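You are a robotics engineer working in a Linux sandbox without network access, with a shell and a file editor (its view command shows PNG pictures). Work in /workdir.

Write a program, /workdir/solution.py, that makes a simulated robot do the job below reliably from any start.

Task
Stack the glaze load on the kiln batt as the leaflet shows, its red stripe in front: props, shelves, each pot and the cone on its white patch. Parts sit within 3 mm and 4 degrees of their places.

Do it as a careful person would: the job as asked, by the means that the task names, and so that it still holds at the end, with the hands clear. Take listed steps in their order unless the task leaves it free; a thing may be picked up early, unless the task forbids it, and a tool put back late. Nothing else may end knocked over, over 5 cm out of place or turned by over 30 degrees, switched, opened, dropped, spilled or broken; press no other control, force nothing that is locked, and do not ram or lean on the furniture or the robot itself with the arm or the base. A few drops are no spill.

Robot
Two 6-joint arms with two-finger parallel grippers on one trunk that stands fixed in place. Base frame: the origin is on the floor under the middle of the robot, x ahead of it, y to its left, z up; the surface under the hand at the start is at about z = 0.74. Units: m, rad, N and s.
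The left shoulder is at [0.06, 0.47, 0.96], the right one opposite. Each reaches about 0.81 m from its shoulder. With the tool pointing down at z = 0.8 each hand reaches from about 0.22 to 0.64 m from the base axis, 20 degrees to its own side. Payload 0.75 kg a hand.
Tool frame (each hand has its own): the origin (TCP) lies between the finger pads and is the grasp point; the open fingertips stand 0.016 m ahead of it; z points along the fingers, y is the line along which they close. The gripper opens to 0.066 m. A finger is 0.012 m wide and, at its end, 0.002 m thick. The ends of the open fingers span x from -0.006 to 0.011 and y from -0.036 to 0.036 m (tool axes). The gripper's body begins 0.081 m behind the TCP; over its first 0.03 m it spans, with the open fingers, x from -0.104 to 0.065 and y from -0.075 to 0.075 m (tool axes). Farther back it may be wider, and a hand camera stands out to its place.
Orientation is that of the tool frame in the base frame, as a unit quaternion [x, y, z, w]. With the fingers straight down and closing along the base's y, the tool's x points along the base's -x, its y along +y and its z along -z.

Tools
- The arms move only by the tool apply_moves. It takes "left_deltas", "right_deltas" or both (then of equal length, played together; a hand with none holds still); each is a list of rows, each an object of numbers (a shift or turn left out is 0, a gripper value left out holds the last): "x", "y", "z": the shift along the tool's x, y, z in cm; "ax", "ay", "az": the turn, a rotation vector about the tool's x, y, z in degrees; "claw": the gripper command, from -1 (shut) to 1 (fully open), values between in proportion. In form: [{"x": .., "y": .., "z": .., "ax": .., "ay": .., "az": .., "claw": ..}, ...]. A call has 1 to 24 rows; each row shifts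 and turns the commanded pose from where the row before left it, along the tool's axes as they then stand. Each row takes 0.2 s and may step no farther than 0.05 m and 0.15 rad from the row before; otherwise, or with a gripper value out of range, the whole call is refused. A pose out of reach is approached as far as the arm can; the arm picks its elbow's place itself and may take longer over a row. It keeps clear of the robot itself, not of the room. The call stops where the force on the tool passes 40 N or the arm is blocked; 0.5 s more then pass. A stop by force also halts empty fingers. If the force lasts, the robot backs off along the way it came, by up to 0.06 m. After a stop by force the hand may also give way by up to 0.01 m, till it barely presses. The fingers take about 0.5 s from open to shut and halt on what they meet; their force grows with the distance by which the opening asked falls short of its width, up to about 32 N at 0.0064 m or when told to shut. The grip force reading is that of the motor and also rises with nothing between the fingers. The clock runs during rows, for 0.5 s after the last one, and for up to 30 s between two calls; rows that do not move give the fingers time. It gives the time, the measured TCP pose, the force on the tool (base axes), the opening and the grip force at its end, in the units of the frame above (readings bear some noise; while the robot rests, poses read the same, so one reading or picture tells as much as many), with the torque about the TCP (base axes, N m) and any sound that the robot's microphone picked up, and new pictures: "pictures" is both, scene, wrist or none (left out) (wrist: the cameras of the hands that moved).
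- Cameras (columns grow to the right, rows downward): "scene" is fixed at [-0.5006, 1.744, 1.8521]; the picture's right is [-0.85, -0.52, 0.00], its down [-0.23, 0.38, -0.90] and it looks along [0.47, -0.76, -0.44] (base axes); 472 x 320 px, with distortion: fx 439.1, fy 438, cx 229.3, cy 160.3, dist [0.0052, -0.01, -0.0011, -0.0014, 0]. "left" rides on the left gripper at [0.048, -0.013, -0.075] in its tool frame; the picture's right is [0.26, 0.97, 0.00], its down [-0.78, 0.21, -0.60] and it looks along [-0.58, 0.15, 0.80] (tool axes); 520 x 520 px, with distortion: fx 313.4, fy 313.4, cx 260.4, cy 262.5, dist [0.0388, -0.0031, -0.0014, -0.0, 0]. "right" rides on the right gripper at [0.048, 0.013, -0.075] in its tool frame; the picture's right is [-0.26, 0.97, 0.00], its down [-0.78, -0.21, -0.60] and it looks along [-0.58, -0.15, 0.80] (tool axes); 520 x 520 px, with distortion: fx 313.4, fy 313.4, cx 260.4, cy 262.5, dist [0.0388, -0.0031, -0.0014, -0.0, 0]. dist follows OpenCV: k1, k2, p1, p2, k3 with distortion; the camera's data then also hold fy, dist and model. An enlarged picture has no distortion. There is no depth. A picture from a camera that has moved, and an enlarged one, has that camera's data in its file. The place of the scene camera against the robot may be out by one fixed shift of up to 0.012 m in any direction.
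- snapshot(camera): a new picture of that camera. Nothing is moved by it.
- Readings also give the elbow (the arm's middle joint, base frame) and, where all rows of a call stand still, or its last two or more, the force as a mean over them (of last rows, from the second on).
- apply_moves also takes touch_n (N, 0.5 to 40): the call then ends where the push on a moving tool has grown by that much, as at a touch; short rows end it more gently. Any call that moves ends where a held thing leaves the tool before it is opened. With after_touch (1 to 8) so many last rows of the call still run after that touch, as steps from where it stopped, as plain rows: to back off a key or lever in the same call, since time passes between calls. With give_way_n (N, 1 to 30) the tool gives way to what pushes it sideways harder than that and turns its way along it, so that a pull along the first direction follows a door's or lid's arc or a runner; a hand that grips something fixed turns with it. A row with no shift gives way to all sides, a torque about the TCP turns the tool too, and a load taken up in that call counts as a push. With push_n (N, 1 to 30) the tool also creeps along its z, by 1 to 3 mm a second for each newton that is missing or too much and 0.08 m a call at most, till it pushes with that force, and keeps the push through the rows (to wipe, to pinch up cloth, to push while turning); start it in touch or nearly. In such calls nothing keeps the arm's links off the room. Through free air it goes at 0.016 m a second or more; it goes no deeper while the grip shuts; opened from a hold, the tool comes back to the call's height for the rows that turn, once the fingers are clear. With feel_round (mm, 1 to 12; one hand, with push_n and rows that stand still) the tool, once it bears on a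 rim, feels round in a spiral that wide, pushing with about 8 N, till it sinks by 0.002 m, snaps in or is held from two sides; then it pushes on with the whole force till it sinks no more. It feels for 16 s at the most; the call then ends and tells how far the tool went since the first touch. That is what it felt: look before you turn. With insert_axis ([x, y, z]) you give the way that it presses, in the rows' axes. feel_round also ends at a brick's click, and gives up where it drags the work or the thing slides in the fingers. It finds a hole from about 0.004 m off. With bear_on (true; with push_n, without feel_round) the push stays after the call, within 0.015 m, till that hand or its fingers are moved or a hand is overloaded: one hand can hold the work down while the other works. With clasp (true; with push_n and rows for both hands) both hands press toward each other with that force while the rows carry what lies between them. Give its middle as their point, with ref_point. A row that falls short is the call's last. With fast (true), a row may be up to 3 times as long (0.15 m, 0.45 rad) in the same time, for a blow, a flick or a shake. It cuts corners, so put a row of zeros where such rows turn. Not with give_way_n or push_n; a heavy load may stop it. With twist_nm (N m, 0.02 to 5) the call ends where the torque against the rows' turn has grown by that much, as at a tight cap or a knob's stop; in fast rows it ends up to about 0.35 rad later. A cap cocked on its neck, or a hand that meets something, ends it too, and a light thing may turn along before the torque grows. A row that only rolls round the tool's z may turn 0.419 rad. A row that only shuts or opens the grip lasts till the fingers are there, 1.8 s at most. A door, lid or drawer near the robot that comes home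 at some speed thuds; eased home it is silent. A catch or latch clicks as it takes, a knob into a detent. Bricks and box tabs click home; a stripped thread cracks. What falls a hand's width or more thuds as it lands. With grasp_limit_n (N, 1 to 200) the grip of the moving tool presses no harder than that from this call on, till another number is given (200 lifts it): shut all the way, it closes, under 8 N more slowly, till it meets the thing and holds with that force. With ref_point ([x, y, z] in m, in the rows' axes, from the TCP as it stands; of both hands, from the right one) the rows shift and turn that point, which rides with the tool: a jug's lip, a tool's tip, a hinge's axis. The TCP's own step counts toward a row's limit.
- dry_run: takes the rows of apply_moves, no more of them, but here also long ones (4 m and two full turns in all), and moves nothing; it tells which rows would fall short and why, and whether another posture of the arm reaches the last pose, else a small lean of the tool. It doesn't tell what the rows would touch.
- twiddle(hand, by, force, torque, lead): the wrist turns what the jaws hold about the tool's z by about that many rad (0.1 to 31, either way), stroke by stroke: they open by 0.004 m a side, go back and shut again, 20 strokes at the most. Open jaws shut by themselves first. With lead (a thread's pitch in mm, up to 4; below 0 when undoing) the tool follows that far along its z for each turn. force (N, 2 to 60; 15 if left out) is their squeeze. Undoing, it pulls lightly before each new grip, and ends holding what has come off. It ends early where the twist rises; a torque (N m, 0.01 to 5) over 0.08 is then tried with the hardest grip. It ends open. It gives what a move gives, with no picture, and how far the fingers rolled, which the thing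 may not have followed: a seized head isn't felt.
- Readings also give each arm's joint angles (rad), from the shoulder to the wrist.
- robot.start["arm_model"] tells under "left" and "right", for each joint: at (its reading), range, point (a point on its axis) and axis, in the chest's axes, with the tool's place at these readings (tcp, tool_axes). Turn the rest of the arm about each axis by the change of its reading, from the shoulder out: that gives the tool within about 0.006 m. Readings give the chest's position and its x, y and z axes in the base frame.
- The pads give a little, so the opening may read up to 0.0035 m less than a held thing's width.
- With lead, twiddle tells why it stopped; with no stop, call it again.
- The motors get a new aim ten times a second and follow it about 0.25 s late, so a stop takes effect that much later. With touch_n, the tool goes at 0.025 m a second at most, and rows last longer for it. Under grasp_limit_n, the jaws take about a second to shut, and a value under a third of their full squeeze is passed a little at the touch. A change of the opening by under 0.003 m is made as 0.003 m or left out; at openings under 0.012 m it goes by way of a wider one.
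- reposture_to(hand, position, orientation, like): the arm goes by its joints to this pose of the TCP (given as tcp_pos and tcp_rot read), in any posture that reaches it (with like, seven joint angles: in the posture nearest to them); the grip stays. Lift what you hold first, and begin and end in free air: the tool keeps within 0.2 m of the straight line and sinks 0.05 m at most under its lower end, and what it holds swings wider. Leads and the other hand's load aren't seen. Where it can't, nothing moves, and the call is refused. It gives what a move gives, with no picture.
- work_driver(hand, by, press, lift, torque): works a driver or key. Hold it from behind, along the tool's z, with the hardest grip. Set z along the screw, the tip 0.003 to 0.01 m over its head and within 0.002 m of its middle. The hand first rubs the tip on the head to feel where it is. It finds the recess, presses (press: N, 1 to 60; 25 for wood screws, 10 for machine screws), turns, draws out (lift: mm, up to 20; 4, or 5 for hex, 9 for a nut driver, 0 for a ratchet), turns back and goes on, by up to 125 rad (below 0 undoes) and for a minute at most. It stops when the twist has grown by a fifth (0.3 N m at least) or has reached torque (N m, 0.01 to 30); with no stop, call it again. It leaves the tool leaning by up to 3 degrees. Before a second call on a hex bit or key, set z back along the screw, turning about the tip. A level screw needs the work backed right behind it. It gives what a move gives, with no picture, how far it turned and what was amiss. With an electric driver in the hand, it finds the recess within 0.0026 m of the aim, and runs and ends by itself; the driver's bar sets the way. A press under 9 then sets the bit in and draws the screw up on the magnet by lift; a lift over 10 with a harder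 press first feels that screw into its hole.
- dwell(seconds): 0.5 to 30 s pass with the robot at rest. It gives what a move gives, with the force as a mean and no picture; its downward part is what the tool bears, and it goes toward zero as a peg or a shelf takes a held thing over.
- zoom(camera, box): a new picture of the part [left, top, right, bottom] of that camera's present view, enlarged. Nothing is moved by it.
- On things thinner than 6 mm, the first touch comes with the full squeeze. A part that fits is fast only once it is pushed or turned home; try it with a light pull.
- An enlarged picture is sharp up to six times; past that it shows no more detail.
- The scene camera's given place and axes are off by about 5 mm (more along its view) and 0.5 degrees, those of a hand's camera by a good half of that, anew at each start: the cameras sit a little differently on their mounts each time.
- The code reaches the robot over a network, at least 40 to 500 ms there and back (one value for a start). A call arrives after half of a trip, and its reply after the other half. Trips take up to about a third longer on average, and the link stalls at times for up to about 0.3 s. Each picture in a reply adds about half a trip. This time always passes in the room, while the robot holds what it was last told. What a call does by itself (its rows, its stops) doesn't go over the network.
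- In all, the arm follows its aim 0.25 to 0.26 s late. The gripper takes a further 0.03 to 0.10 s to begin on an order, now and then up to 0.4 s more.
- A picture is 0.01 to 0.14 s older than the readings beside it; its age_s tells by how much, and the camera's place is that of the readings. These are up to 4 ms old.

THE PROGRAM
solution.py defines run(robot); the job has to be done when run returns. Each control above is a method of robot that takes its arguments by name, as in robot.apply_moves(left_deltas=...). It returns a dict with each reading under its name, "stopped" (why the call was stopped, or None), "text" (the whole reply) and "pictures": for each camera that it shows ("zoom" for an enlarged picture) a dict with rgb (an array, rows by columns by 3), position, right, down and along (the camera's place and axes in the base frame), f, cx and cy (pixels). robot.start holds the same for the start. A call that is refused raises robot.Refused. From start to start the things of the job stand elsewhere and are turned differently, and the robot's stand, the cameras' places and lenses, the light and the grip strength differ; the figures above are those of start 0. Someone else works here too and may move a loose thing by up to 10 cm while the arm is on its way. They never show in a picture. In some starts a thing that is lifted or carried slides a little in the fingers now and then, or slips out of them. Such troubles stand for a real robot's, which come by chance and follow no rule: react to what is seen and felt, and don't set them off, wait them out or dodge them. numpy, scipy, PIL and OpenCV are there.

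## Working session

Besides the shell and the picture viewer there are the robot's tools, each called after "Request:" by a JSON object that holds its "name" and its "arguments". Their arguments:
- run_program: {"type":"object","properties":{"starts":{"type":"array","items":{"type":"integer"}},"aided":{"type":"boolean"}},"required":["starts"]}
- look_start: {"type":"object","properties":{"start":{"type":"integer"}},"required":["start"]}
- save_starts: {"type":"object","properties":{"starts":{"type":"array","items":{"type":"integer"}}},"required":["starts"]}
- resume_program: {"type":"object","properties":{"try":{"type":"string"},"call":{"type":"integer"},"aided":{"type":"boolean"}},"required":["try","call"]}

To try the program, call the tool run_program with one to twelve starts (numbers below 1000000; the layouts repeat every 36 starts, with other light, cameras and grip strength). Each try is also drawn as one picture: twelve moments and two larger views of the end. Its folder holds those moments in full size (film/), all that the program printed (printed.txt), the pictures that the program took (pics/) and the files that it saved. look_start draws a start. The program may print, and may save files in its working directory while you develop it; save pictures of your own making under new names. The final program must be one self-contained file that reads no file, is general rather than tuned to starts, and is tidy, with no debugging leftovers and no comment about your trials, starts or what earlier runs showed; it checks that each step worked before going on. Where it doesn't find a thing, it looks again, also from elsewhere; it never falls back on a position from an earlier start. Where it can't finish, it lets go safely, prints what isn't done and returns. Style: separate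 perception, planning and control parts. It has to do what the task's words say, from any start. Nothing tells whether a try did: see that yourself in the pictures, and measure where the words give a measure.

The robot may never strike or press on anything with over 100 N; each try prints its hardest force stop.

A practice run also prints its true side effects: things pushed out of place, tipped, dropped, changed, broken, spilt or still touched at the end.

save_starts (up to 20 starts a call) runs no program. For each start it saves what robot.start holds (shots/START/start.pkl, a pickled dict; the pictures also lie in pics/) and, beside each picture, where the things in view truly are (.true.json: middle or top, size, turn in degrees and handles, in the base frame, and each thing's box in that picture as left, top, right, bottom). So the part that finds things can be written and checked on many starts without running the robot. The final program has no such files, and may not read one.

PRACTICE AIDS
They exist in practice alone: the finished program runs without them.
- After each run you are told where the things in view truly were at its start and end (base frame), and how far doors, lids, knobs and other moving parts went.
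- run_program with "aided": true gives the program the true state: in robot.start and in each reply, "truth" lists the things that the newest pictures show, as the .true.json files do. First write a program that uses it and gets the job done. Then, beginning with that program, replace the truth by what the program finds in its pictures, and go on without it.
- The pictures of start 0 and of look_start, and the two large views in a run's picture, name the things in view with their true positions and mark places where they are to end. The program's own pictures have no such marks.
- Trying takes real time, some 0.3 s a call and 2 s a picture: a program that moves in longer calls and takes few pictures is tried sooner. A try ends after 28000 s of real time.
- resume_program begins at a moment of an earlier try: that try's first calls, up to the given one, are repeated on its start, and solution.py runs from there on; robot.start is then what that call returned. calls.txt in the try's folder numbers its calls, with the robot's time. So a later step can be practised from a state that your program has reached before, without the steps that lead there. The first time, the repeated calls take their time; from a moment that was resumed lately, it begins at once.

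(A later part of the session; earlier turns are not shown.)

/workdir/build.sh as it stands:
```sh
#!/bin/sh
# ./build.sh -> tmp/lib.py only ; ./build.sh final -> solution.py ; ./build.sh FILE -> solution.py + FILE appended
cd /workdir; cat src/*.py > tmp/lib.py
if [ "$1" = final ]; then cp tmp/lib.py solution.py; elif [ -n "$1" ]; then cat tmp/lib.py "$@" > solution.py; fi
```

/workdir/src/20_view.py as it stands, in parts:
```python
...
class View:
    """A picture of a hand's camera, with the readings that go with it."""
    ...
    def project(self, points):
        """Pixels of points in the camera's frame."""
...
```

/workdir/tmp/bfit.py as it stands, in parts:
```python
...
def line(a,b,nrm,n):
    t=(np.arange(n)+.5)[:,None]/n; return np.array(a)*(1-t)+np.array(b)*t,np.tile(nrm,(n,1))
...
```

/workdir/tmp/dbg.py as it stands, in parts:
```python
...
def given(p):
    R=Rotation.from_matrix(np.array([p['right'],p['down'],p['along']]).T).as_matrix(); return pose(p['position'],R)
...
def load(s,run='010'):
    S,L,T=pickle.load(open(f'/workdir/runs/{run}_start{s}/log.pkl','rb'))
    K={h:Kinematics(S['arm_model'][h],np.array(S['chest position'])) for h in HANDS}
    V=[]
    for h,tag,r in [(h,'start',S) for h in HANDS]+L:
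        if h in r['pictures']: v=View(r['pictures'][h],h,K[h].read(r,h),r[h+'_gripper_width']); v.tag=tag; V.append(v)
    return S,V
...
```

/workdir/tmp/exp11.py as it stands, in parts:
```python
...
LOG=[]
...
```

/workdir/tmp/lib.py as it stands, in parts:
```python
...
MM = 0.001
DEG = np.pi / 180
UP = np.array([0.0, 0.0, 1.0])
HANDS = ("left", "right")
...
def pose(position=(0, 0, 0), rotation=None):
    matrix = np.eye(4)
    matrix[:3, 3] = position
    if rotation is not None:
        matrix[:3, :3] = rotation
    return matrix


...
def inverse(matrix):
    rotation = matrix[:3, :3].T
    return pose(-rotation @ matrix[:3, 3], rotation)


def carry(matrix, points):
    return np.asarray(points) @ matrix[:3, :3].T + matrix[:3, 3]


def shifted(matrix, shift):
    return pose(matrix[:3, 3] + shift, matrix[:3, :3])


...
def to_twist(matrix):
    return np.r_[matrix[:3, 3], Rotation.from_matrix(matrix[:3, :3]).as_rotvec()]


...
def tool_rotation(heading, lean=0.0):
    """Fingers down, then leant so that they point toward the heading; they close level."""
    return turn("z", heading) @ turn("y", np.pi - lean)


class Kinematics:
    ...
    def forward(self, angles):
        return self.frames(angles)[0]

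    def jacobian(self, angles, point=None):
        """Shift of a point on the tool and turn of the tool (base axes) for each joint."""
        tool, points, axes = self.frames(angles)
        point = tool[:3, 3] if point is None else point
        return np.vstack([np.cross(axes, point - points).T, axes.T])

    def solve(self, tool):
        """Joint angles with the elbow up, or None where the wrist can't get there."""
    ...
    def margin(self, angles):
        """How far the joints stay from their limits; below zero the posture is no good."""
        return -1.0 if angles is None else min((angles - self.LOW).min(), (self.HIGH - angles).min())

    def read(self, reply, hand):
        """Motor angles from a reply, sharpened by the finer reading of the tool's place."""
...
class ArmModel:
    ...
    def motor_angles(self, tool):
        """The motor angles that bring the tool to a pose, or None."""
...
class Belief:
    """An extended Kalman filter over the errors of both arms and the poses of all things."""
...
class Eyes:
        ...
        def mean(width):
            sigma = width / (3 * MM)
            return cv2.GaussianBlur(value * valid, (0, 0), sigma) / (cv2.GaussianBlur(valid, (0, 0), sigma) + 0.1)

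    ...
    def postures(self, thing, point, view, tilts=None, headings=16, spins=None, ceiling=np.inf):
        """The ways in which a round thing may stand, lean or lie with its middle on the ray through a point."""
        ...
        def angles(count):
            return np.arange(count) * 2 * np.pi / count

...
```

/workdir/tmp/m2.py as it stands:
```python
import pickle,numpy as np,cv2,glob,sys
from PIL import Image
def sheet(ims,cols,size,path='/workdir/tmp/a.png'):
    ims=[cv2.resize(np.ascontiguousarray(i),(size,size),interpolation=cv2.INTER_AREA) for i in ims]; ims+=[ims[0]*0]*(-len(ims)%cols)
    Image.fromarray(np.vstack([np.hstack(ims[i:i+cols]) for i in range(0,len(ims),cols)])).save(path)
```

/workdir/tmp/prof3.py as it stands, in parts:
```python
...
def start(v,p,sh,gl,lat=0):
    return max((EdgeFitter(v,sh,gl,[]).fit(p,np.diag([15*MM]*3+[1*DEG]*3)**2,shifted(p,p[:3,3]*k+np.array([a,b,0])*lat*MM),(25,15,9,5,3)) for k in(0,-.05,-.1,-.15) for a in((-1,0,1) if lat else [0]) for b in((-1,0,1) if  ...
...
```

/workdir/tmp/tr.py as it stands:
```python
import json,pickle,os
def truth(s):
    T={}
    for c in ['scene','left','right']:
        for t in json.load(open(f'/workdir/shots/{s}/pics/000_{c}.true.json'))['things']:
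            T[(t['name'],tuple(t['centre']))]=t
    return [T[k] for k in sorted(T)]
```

View /workdir/tmp/a.png

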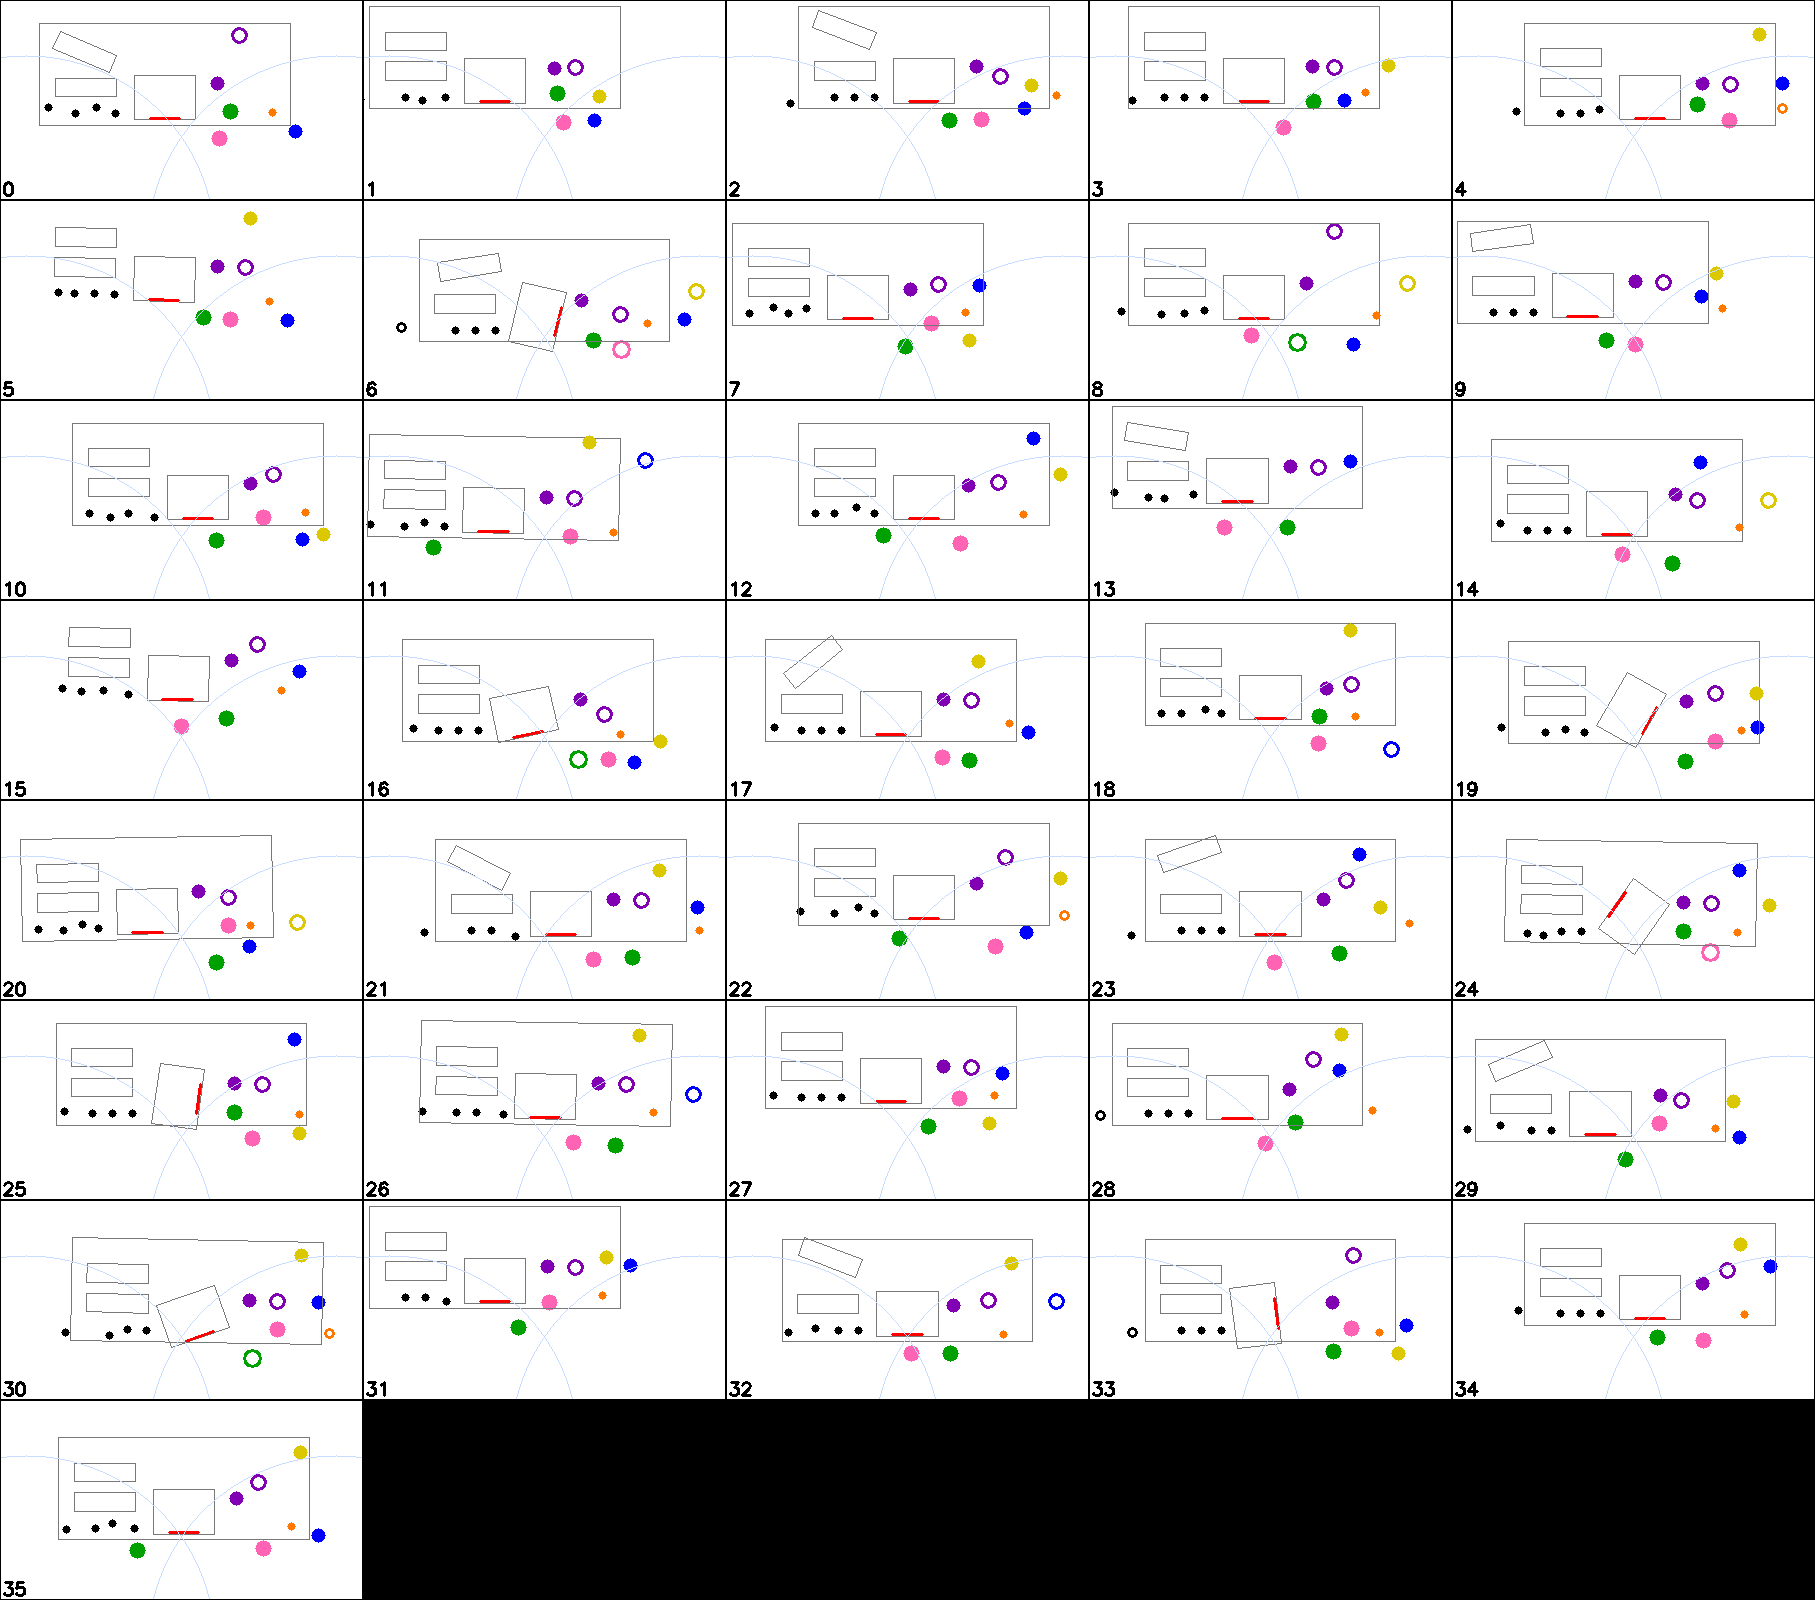

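```bash
cd /workdir/tmp; cat > x.py <<'E'
from dbg import *
ims=[]
for s in (0,1,14,6):
    S=pickle.load(open(f'/workdir/shots/{s}/start.pkl','rb')); p=S['pictures']['scene']
    v=View(p,'left',None,0); C=inverse(given(p)); b=[t for t in truth(s) if 'board' in t['name']][0]['centre']; print(s,b)
    xs=np.arange(.75,-.05,-.002); ys=np.arange(.7,-.5,-.003)
    G=np.stack(np.meshgrid(xs,ys,indexing='ij'),-1); G=np.dstack([G,np.full(G.shape[:2],.74)])
    im=cv2.remap(p['rgb'],v.project(carry(C,G)).astype(np.float32),None,cv2.INTER_CUBIC)
    for x in(.1,.2,.3,.4): r=int((.75-x)/.002); cv2.line(im,(0,r),(30,r),(255,0,0)); cv2.line(im,(370,r),(400,r),(255,0,0)); cv2.putText(im,str(x),(32,r),0,.4,(255,255,0))
    ims.append(im)
sheet(ims,4,400)
E
python3 x.py; python3 -c "
import pickle;S=pickle.load(open('/workdir/shots/0/start.pkl','rb'));print(S['arm_model']['left']['range'])"
```

```text
0 [0.575, 0.05, 0.746]
1 [0.625, 0.15, 0.746]
14 [0.525, 0.05, 0.746]
6 [0.525, 0.0, 0.746]
[[-3.05433, 3.05433], [-1.81514, 1.22173], [0.0, 0.0], [0.03491, 3.10669], [-3.05433, 3.05433], [-1.8326, 2.19911], [-3.05433, 3.05433]]
```

View /workdir/tmp/a.png

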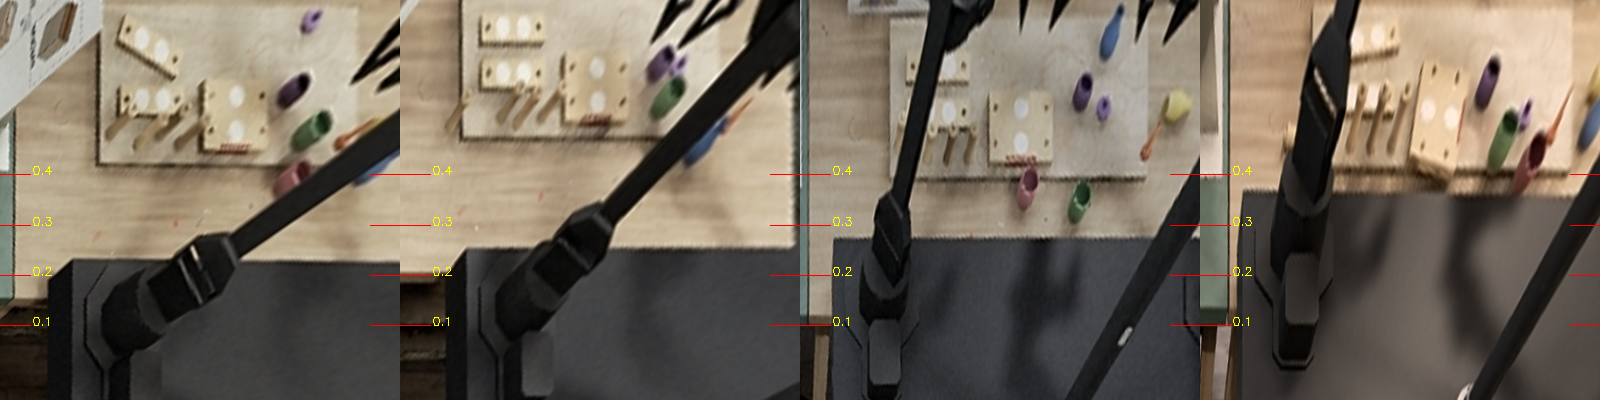

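```bash
cd /workdir/tmp; cat > x.py <<'E'
from dbg import *
rows=[]
for s in range(36):
    S=pickle.load(open(f'/workdir/shots/{s}/start.pkl','rb')); p=S['pictures']['scene']
    v=View(p,'left',None,0); C=inverse(given(p))
    xs=np.arange(.45,.1,-.001); ys=np.arange(.25,-.15,-.01)
    G=np.stack(np.meshgrid(xs,ys,indexing='ij'),-1); G=np.dstack([G,np.full(G.shape[:2],.74)])
    im=cv2.remap(p['rgb'],v.project(carry(C,G)).astype(np.float32),None,cv2.INTER_LINEAR).astype(float)
    b=np.percentile(im[...,0],70,axis=1); g=b[:-6]-b[6:]; x=xs[g.argmax()+3]; e=p['position']
    rows.append((e[0],e[2],x))
R=np.array(rows); k=(R[:,2]-R[:,0])/(R[:,1]-.74)
# x_proj = X + k*(h-.74)
A=np.c_[np.ones(len(R)),k]; m=np.ones(len(R),bool)
for _ in range(4):
    sol=np.linalg.lstsq(A[m],R[m,2],rcond=None)[0]; r=A@sol-R[:,2]; m=abs(r)<max(.012,2*np.median(abs(r)))
print(sol*1000,m.sum(),r[m].std(),k.min(),k.max())
E
python3 x.py
```

```text
[190.57  86.69] 26 0.008988747853598248 -0.18571081999029626 1.7784709618874774
```

```bash
cd /workdir; ls runs/011_start7 runs/011_start7/film; ls runs/011_start7/pics | head -8; head -c 600 runs/011_start7/calls.txt; du -sh runs; df -h . | tail -1; python3 - <<'E'
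import pickle
S,L,T=pickle.load(open('/workdir/runs/011_start7/log.pkl','rb'))
r=L[-1][2]; print(r.keys()); print(r['text'][:1500]); print(r['pictures']['left'].keys()); print(r['truth'][0])
E
```

```text
runs/011_start7:
calls.txt
film
film.png
log.pkl
pics
printed.txt
solution.py

runs/011_start7/film:
00_0s.png
01_7s.png
02_19s.png
03_24s.png
04_30s.png
05_40s.png
06_45s.png
07_58s.png
08_63s.png
09_69s.png
10_79s.png
11_84s.png
000_left.json
000_left.png
000_right.json
000_right.png
000_scene.json
000_scene.png
002_right.json
002_right.png
1 2.4 s apply_moves
2 4.5 s apply_moves
3 4.6 s zoom
4 7.5 s apply_moves
5 7.5 s zoom
6 9.9 s apply_moves
7 10.0 s zoom
8 13.2 s apply_moves
9 13.3 s zoom
10 16.1 s apply_moves
11 16.2 s zoom
12 18.6 s apply_moves
13 18.8 s zoom
14 21.4 s apply_moves
15 21.4 s zoom
16 24.2 s apply_moves
17 24.3 s zoom
18 26.7 s apply_moves
19 26.8 s zoom
20 29.6 s apply_moves
21 29.7 s zoom
22 32.1 s apply_moves
23 32.2 s zoom
24 34.6 s apply_moves
25 34.7 s zoom
26 37.1 s apply_moves
27 37.2 s zoom
28 39.6 s apply_moves
29 39.7 s zoom
30 42.5 s apply_moves
31 42.6 s zoom
32 45.2 s apply_moves
33 45.4 s zoom
3565M	runs
/dev/vda        252G  2.1G   80G   3% /
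dict_keys(['stopped', 'text', 't', 'left_tcp_pos', 'left_tcp_rot', 'left_wrist_force', 'left_torque', 'left_gripper_width', 'left_grasp_force', 'left_joint angles', 'left_elbow', 'right_tcp_pos', 'right_tcp_rot', 'right_wrist_force', 'right_torque', 'right_gripper_width', 'right_grasp_force', 'right_joint angles', 'right_elbow', "left joints allow a turn about the tool's z of", 'chest position', 'chest axes', 'truth', 'pictures'])
t: 79.3
left_tcp_pos: [0.3764, 0.1818, 0.7732]
left_tcp_rot: [0.236, 0.955, -0.044, 0.175]
left_wrist_force: [5.4, -0.1, 6.2]
left_torque: [0.09, 0.04, -0.01]
left_gripper_width: 0.0
left_grasp_force: 17.1
left_joint angles: [0.789, 0.452, 0.0, 2.066, -0.374, 0.295, 0.644]
left_elbow: [0.1902, 0.3392, 1.2039]
right_tcp_pos: [0.2985, -0.5491, 1.0252]
right_tcp_rot: [0.149, 0.989, 0.01, 0.012]
right_wrist_force: [1.4, 0.8, -0.6]
right_torque: [-0.03, -0.04, 0.01]
right_gripper_width: 0.0659
right_grasp_force: 0.1
right_joint angles: [-0.339, -0.361, 0.0, 2.054, 0.024, 1.428, -0.045]
right_elbow: [0.012, -0.453, 1.2621]
left joints allow a turn about the tool's z of: [3.665, -2.443]
chest position: [0.0, -0.0, 0.96]
chest axes: [[1.0, 0.0, 0.0], [0.0, 1.0, 0.0], [0.0, 0.0, 1.0]]
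dict_keys(['position', 'right', 'down', 'along', 'f', 'cx', 'cy', 'fy', 'dist', 'model', 'age_s', 'rgb'])
{'name': 'kiln batt with a red stripe', 'centre': [0.389, 0.096, 0.761], 'size': [0.186, 0.136, 0.022], 'yaw': -31.0, 'tilt': 6, 'foot_top_z': [0.74, 0.782]}
```

```bash
cd /workdir
cat > src/60_hand.py <<'E'


# ======================================================================================
# Control
# ======================================================================================

class Setback(Exception):
    """A step went wrong and has to be tried afresh."""


class Hand:
    """Moves one arm and its gripper.

    The joints are soft and have friction: each trails its command by an angle that depends on the
    way it last turned, and sags under a load. The commands lead by as much.
    """

    RISING = np.array([-0.1, -0.25, -0.6, 0.0, -0.05, -0.2]) * DEG
    FALLING = np.array([0.05, 1.4, 0.3, 0.15, 0.35, 0.1]) * DEG
    WIDEST = 66 * MM

    def __init__(self, robot, name, model):
        self.robot, self.name, self.model = robot, name, model
        self.note(robot.start)
        self.command = self.angles.copy()
        self.sag = np.zeros(6)

    def note(self, reply):
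        self.reply = reply
        self.angles = self.model.kinematics.read(reply, self.name)
        self.opening = reply[f"{self.name}_gripper_width"]

    @property
    def tool(self):
        return self.model.tool(self.angles)

    def rows_to(self, command):
        """Rows that take the commanded posture to a new one, none of them too long."""
        for count in itertools.count(1):
            tools = [self.model.kinematics.forward(angles) for angles in np.linspace(self.command, command, count + 1)]
            steps = np.array([to_twist(inverse(first) @ second) for first, second in zip(tools, tools[1:])])
            if np.linalg.norm(steps[:, :3], axis=1).max() < 0.048 and np.linalg.norm(steps[:, 3:], axis=1).max() < 0.145:
                self.command = command
                return [dict(zip(("x", "y", "z", "ax", "ay", "az"), [*step[:3] * 100, *step[3:] / DEG]))
                        for step in steps]

    def play(self, rows, picture=False, **options):
        for first in range(0, len(rows), 24):
            pictures = "wrist" if picture and first + 24 >= len(rows) else "none"
            self.note(self.robot.apply_moves(**{f"{self.name}_deltas": rows[first:first + 24]},
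                                             pictures=pictures, **options))
            if self.reply["stopped"]:
                raise Setback(f"the {self.name} arm stopped: {self.reply['stopped']}")

    def follow(self, path, picture=False, learn=0.6):
        """Go through a list of postures. What the joints miss at the end counts, in part, as sag."""
        expected, driven, rows = self.angles, np.zeros(6, bool), []
        for goal in path:
            moving = np.abs(goal - expected) > 0.04 * DEG
            lag = np.where(goal > expected, self.RISING, self.FALLING) + self.sag
            rows += self.rows_to(np.where(moving, goal - lag, self.command))
            expected, driven = np.where(moving, goal, expected), driven | moving
        self.play(rows + [{}], picture)
        self.sag += learn * driven * (self.angles - expected)
E
cat > tmp/exp12.py <<'E'

import pickle
def run(robot):
    B=Belief(robot.start,[]); H={h:Hand(robot,h,B.arms[h]) for h in HANDS}; rng=np.random.default_rng(1); LOG=[]
    a=H['right']; a.follow([a.model.motor_angles(pose((.3,-.55,1.02),tool_rotation(-.3)))])
    a=H['left']; m=a.model
    def err(T,P): return (carry(T,P)-carry(a.tool,P))*1e3
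    P=np.array([0,0,.04])
    for i in range(36):
        mode=i%3
        while True:
            T=pose((rng.uniform(.26,.36),rng.uniform(-.07,.08),.92),tool_rotation(rng.uniform(-1.8,-.4),rng.uniform(0,.25)))
            if m.kinematics.margin(m.motor_angles(shifted(T,UP*.05)))>0 and m.kinematics.margin(m.motor_angles(T))>0: break
        a.follow([m.motor_angles(shifted(T,UP*.04))]); a.follow([m.motor_angles(shifted(T,UP*z)) for z in(.03,.02,.012,.006,0)])
        E=[err(T,P)]; Q=[(a.command.copy(),a.angles.copy())]
        for k in range(5):
            if mode==0: g=m.motor_angles(T); ln=.6
            else:
                t=a.tool; e=np.r_[carry(T,P)-carry(t,P),Rotation.from_matrix(T[:3,:3]@t[:3,:3].T).as_rotvec()]
                J=m.kinematics.jacobian(a.angles,carry(t,P)); w=np.array([1/.3e-3,1/.3e-3,1/2e-3,1/(1.5*DEG),1/(1.5*DEG),1/(.5*DEG)])
                free=np.array([.15,.15,.1,.6,.6,.6])*DEG if mode==1 else np.array([.2,.01,.01,.6,.6,.6])*DEG
                A=J*w[:,None]; g=a.angles+np.linalg.solve(A.T@A+np.diag(free**-2.),A.T@(w*e)); ln=.6
            a.follow([g],learn=ln); E.append(err(T,P)); Q.append((a.command.copy(),a.angles.copy(),g))
        t0=a.tool; a.follow([m.motor_angles(shifted(t0,-UP*z)) for z in(.002,.004,.006)],learn=0); D=err(shifted(t0,-UP*.006),P)
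        LOG.append((mode,np.array(E),D,Q,a.sag.copy()))
    for mode in range(3):
        E=np.array([l[1] for l in LOG if l[0]==mode]); print(mode,np.sqrt((E[...,:2]**2).sum(2).mean(0)).round(2),np.sqrt((E[...,2]**2).mean(0)).round(1))
    print('down',np.sqrt((np.array([l[2] for l in LOG])**2).mean(0)).round(2),(a.sag/DEG).round(2))
    for dz in(0.0,0.0,0.01):
        C=shifted(m.kinematics.forward(a.angles),UP*dz); t=a.reply['t']
        a.note(robot.reposture_to(hand='left',position=C[:3,3].tolist(),orientation=Rotation.from_matrix(C[:3,:3]).as_quat().tolist(),like=a.reply['left_joint angles']))
        print('repost',a.reply['t']-t,((a.angles-m.kinematics.solve(C))/DEG).round(2),a.reply['stopped']); a.command=m.kinematics.solve(C)
        for z in(.02,0):
            g=m.motor_angles(shifted(T,UP*z)); a.follow([g],learn=0); print('  ',((a.angles-g)/DEG).round(2))
    pickle.dump(LOG,open('log.pkl','wb'))
E
./build.sh tmp/exp12.py
```

```text
(no output)
```

Request:
{"name": "run_program", "arguments": {"starts": [7,14,3]}}

```text
start 7: the program ran to its end; ended at 359 s after 298 calls; force stops 0; side effects: none; picture: runs/012_start7/film.png
truly, at the start (base frame, m): kiln batt with a red stripe middle [0.505, 0.15, 0.763], turned -90.0 degrees; kiln prop middle [0.455, 0.48, 0.784], turned -90.0 degrees; kiln prop middle [0.473, 0.407, 0.784], turned -133.0 degrees; kiln prop middle [0.455, 0.36, 0.784], turned -90.0 degrees; kiln prop middle [0.47, 0.307, 0.784], turned 134.0 degrees; half shelf middle [0.625, 0.39, 0.757], turned -90.0 degrees; half shelf middle [0.535, 0.39, 0.757], turned -90.0 degrees; pink tea cup middle [0.426, -0.072, 0.774], turned 0.0 degrees; green tea cup middle [0.356, 0.007, 0.762], turned -107.0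 degrees; blue bud vase middle [0.541, -0.217, 0.787], turned 99.0 degrees; yellow bud vase middle [0.375, -0.188, 0.775], turned 132.0 degrees; purple ink pot middle [0.528, -0.009, 0.769], turned -116.0 degrees; ink pot lid middle [0.545, -0.095, 0.765], turned -90.0 degrees; witness cone middle [0.46, -0.175, 0.781], turned -90.0 degrees; ware board middle [0.575, 0.15, 0.746], turned -90.0 degrees
truly, at the end (base frame, m): kiln batt with a red stripe middle [0.505, 0.15, 0.763], turned -90.0 degrees; kiln prop middle [0.455, 0.48, 0.784], turned -90.0 degrees; kiln prop middle [0.473, 0.407, 0.784], turned -133.0 degrees; kiln prop middle [0.455, 0.36, 0.784], turned -90.0 degrees; kiln prop middle [0.47, 0.307, 0.784], turned 134.0 degrees; half shelf middle [0.625, 0.39, 0.757], turned -90.0 degrees; half shelf middle [0.535, 0.39, 0.757], turned -90.0 degrees; pink tea cup middle [0.426, -0.072, 0.774], turned 0.0 degrees; green tea cup middle [0.356, 0.007, 0.762], turned -107.0 degrees; blue bud vase middle [0.541, -0.217, 0.787], turned 99.0 degrees; purple ink pot middle [0.528, -0.009, 0.769], turned -116.0 degrees; ware board middle [0.575, 0.15, 0.746], turned -90.0 degrees
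0 [0.99 1.16 1.24 1.19 1.01 1.11] [0.7 1.6 1.2 1.2 1.5 1.7]
1 [1.17 1.19 1.17 0.92 0.97 0.79] [1.3 2.4 2.1 1.3 1.  0.9]
2 [1.37 1.88 0.87 0.81 0.82 0.97] [1.4 2.5 3.1 3.5 3.8 3.9]
down [0.79 1.11 1.8 ] [-0.03  0.29  0.14  0.55 -0.31  0.04]
repost 0.7999999999999545 [-0.02  0.37  0.22 -0.01 -0.01 -0.  ] None
   [ 0.13  0.16  0.43 -0.77  0.34  0.36]
   [ 0.11  0.22  0.83 -0.54 -0.1  -0.1 ]
repost 0.8000000000000114 [ 0.01  0.29  0.18  0.02 -0.05  0.  ] None
   [ 0.04  0.39  0.43 -0.55  0.24 -0.15]
   [ 0.07  0.08  1.01 -0.42 -0.36  0.3 ]
repost 0.8000000000000114 [ 0.    0.6   0.84 -0.07 -0.13  0.16] None
   [ 0.03  0.33  0.32 -0.44  0.48 -0.15]
   [ 0.05 -0.21  1.36 -0.31 -0.36  0.07]

start 14: the program ran to its end; ended at 377 s after 298 calls; force stops 0; side effects: none; picture: runs/012_start14/film.png
truly, at the start (base frame, m): kiln batt with a red stripe middle [0.455, 0.05, 0.763], turned -90.0 degrees; kiln prop middle [0.425, 0.404, 0.784], turned 59.0 degrees; kiln prop middle [0.405, 0.32, 0.784], turned -90.0 degrees; kiln prop middle [0.405, 0.26, 0.784], turned -90.0 degrees; kiln prop middle [0.405, 0.2, 0.784], turned -90.0 degrees; half shelf middle [0.575, 0.29, 0.757], turned -90.0 degrees; half shelf middle [0.485, 0.29, 0.757], turned -90.0 degrees; pink tea cup middle [0.332, 0.032, 0.762], turned -93.0 degrees; green tea cup middle [0.305, -0.119, 0.762], turned 119.0 degrees; blue bud vase middle [0.61, -0.202, 0.787], turned -156.0 degrees; yellow bud vase middle [0.496, -0.409, 0.761], turned -179.0 degrees; purple ink pot middle [0.515, -0.128, 0.769], turned 16.0 degrees; ink pot lid middle [0.495, -0.195, 0.765], turned -90.0 degrees; witness cone middle [0.413, -0.32, 0.781], turned -85.0 degrees; ware board middle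 [0.525, 0.05, 0.746], turned -90.0 degrees
truly, at the end (base frame, m): kiln batt with a red stripe middle [0.455, 0.05, 0.763], turned -90.0 degrees; kiln prop middle [0.425, 0.404, 0.784], turned 59.0 degrees; kiln prop middle [0.405, 0.32, 0.784], turned -90.0 degrees; kiln prop middle [0.405, 0.26, 0.784], turned -90.0 degrees; kiln prop middle [0.405, 0.2, 0.784], turned -90.0 degrees; half shelf middle [0.575, 0.29, 0.757], turned -90.0 degrees; half shelf middle [0.485, 0.29, 0.757], turned -90.0 degrees; pink tea cup middle [0.332, 0.032, 0.762], turned -93.0 degrees; green tea cup middle [0.305, -0.119, 0.762], turned 119.0 degrees; blue bud vase middle [0.61, -0.202, 0.787], turned -156.0 degrees; yellow bud vase middle [0.496, -0.409, 0.761], turned -179.0 degrees; purple ink pot middle [0.515, -0.128, 0.769], turned 16.0 degrees; ink pot lid middle [0.495, -0.195, 0.765], turned -90.0 degrees; witness cone middle [0.413, -0.32, 0.781], turned -85.0 degrees; ware board middle [0.525, 0.05, 0.746], turned -90.0 degrees
0 [1.01 1.19 1.11 1.1  1.38 1.14] [1.  1.4 1.3 1.1 1.3 0.7]
1 [0.85 1.39 0.86 0.67 0.87 0.95] [1.1 2.2 1.6 1.2 1.1 1.1]
2 [0.92 1.25 0.92 0.79 0.97 0.72] [1.8 2.7 3.4 3.5 4.  4.3]
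down [0.58 1.03 1.49] [-0.27  0.05  0.37  0.39  0.02 -0.13]
repost 0.8000000000000114 [ 0.01  0.36  0.09  0.   -0.01  0.  ] None
   [-0.06  0.4   0.18  0.26 -0.01 -0.16]
   [ 0.16  0.61  0.17 -0.41 -0.21  0.35]
repost 0.8000000000000114 [-0.    0.32  0.16 -0.   -0.    0.  ] None
   [ 0.16  0.4   0.08 -0.35  0.06 -0.04]
   [ 0.15  0.27  0.77 -0.12 -0.55 -0.1 ]
repost 0.8000000000000114 [ 0.01  0.59  0.89 -0.06 -0.15  0.15] None
   [ 0.16  0.32  0.21 -0.24  0.02  0.07]
   [ 0.15  0.57  0.33 -0.12 -0.22 -0.1 ]

start 3: the program ran to its end; ended at 359 s after 298 calls; force stops 0; side effects: none; picture: runs/012_start3/film.png
truly, at the start (base frame, m): kiln batt with a red stripe middle [0.555, 0.05, 0.763], turned -90.0 degrees; kiln prop middle [0.496, 0.419, 0.784], turned 46.0 degrees; kiln prop middle [0.505, 0.32, 0.784], turned -90.0 degrees; kiln prop middle [0.505, 0.26, 0.784], turned -90.0 degrees; kiln prop middle [0.505, 0.2, 0.784], turned -90.0 degrees; half shelf middle [0.675, 0.29, 0.757], turned -90.0 degrees; half shelf middle [0.585, 0.29, 0.757], turned -90.0 degrees; pink tea cup middle [0.414, -0.04, 0.762], turned 4.0 degrees; green tea cup middle [0.492, -0.131, 0.774], turned -128.0 degrees; blue bud vase middle [0.496, -0.223, 0.787], turned 15.0 degrees; yellow bud vase middle [0.602, -0.359, 0.775], turned -116.0 degrees; purple ink pot middle [0.599, -0.128, 0.769], turned -62.0 degrees; ink pot lid middle [0.595, -0.195, 0.765], turned -90.0 degrees; witness cone middle [0.521, -0.287, 0.781], turned -40.0 degrees; ware board middle [0.625, 0.05, 0.746], turned -90.0 degrees
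truly, at the end (base frame, m): kiln batt with a red stripe middle [0.555, 0.05, 0.763], turned -90.0 degrees; kiln prop middle [0.496, 0.419, 0.784], turned 46.0 degrees; kiln prop middle [0.505, 0.32, 0.784], turned -90.0 degrees; kiln prop middle [0.505, 0.26, 0.784], turned -90.0 degrees; kiln prop middle [0.505, 0.2, 0.784], turned -90.0 degrees; half shelf middle [0.675, 0.29, 0.757], turned -90.0 degrees; half shelf middle [0.585, 0.29, 0.757], turned -90.0 degrees; pink tea cup middle [0.414, -0.04, 0.762], turned 4.0 degrees; green tea cup middle [0.492, -0.131, 0.774], turned -128.0 degrees; blue bud vase middle [0.496, -0.223, 0.787], turned 15.0 degrees; purple ink pot middle [0.599, -0.128, 0.769], turned -62.0 degrees; ink pot lid middle [0.595, -0.195, 0.765], turned -90.0 degrees; ware board middle [0.625, 0.05, 0.746], turned -90.0 degrees
0 [1.76 1.34 1.2  1.4  1.06 1.11] [1.  1.  1.2 1.7 1.1 1. ]
1 [1.23 1.48 1.08 0.62 0.93 0.8 ] [1.1 2.2 1.7 1.2 1.4 1.5]
2 [1.15 1.35 1.18 1.09 0.97 0.95] [1.1 2.4 3.2 3.8 4.1 4.5]
down [0.87 1.4  1.44] [-0.29 -0.05  0.65  0.43 -0.58 -0.4 ]
repost 0.7000000000000455 [ 0.    0.33  0.11  0.   -0.02  0.  ] None
   [ 0.19  0.54 -0.36 -0.34  0.92  0.47]
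   [ 0.23  0.99 -0.55 -0.31  0.55  0.18]
repost 0.8000000000000114 [-0.02  0.32  0.03 -0.01  0.01  0.  ] None
   [ 0.22  0.43 -0.01 -0.43  0.88  0.47]
   [ 0.25  0.23  0.5  -0.3   0.26  0.47]
repost 0.7999999999999545 [ 0.01  0.51  1.06 -0.06 -0.24  0.15] None
   [ 0.15  0.58 -0.11 -0.36  0.64  0.07]
   [ 0.17  0.68 -0.13 -0.52  0.43  0.7 ]
```

```bash
cd /workdir/tmp; cat > x.py <<'E'
from dbg import *
import matplotlib; matplotlib.use('Agg'); import matplotlib.pyplot as plt
fig,ax=plt.subplots(2,6,figsize=(18,6))
for s,col in((7,'r'),(14,'g'),(3,'b')):
    L=pickle.load(open(f'/workdir/runs/012_start{s}/log.pkl','rb'))
    for mode,E,D,Q,sag in L:
        for a,b in zip(Q,Q[1:]):
            for j in range(6):
                ax[0,j].plot((b[0]-a[0])[j]/DEG,(b[1]-a[1])[j]/DEG,col+'.',ms=3)
                ax[1,j].plot((b[0]-a[1])[j]/DEG,(b[1]-a[1])[j]/DEG,col+'.',ms=3)
for j in range(6): ax[0,j].set_title(f'j{j}: dq vs dc'); ax[1,j].set_title('dq vs c_new-q_old'); ax[0,j].grid(); ax[1,j].grid()
plt.tight_layout(); plt.savefig('a.png',dpi=85)
E
python3 x.py
```

```text
Traceback (most recent call last):
  File "/workdir/tmp/x.py", line 2, in <module>
    import matplotlib; matplotlib.use('Agg'); import matplotlib.pyplot as plt
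    ^^^^^^^^^^^^^^^^^
ModuleNotFoundError: No module named 'matplotlib'
```

View /workdir/tmp/a.png

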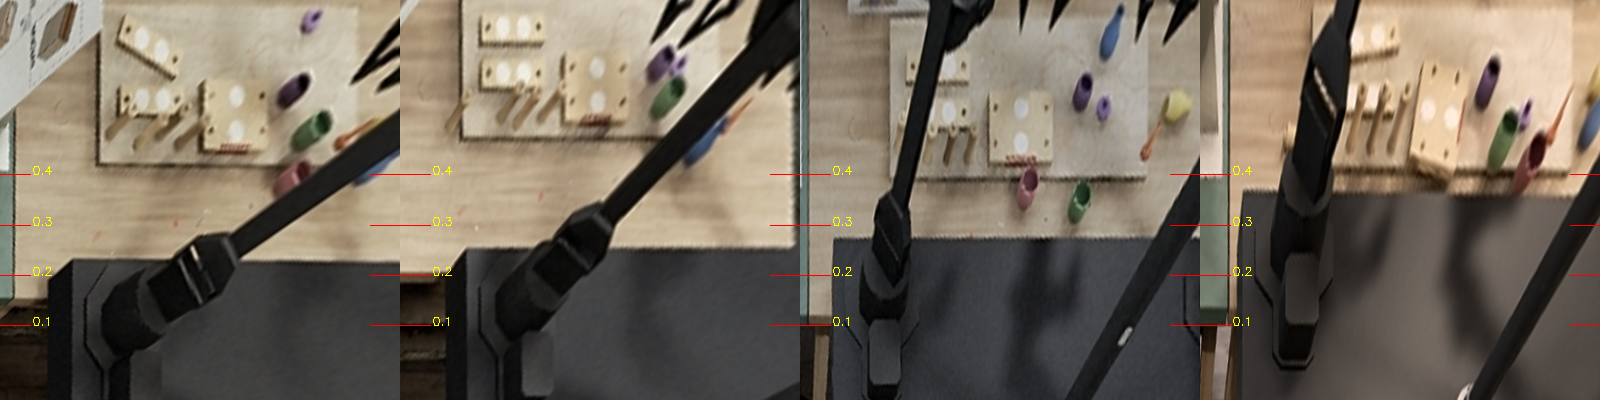

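```bash
cd /workdir/tmp; cat > plot.py <<'E'
import numpy as np,cv2
def scatter(sets,title,rx,ry,n=250):
    im=np.full((n,n,3),255,np.uint8); f=lambda x,y:(int((x/rx+1)*n/2),int((1-y/ry)*n/2))
    for t in np.arange(-4,5)*.5*rx/1: cv2.line(im,f(t,-ry),f(t,ry),(220,)*3)
    for t in np.arange(-4,5)*.5*ry/1: cv2.line(im,f(-rx,t),f(rx,t),(220,)*3)
    for (X,Y),c in zip(sets,((255,0,0),(0,150,0),(0,0,255))):
        for x,y in zip(X,Y): cv2.circle(im,f(x,y),1,c,-1)
    cv2.putText(im,f'{title} {rx}/{ry}',(2,12),0,.4,(0,0,0)); cv2.rectangle(im,(0,0),(n-1,n-1),0); return im
E
cat > x.py <<'E'
from dbg import *
from plot import *
D=[]
for s in(7,14,3):
    L=pickle.load(open(f'/workdir/runs/012_start{s}/log.pkl','rb'))
    D.append(np.array([(b[0]-a[0],b[1]-a[1],b[0]-a[1]) for l in L for a,b in zip(l[3],l[3][1:])])/DEG)
R=(1,2,2,1,1,1)
sheet([scatter([(d[:,k,j],d[:,1,j]) for d in D],f'j{j} dq vs '+('dc','','c-q')[k],R[j],(.5,.5,.5,1,1,1)[j]) for k in(0,2) for j in range(6)],6,250)
E
python3 x.py
```

```text
(no output)
```

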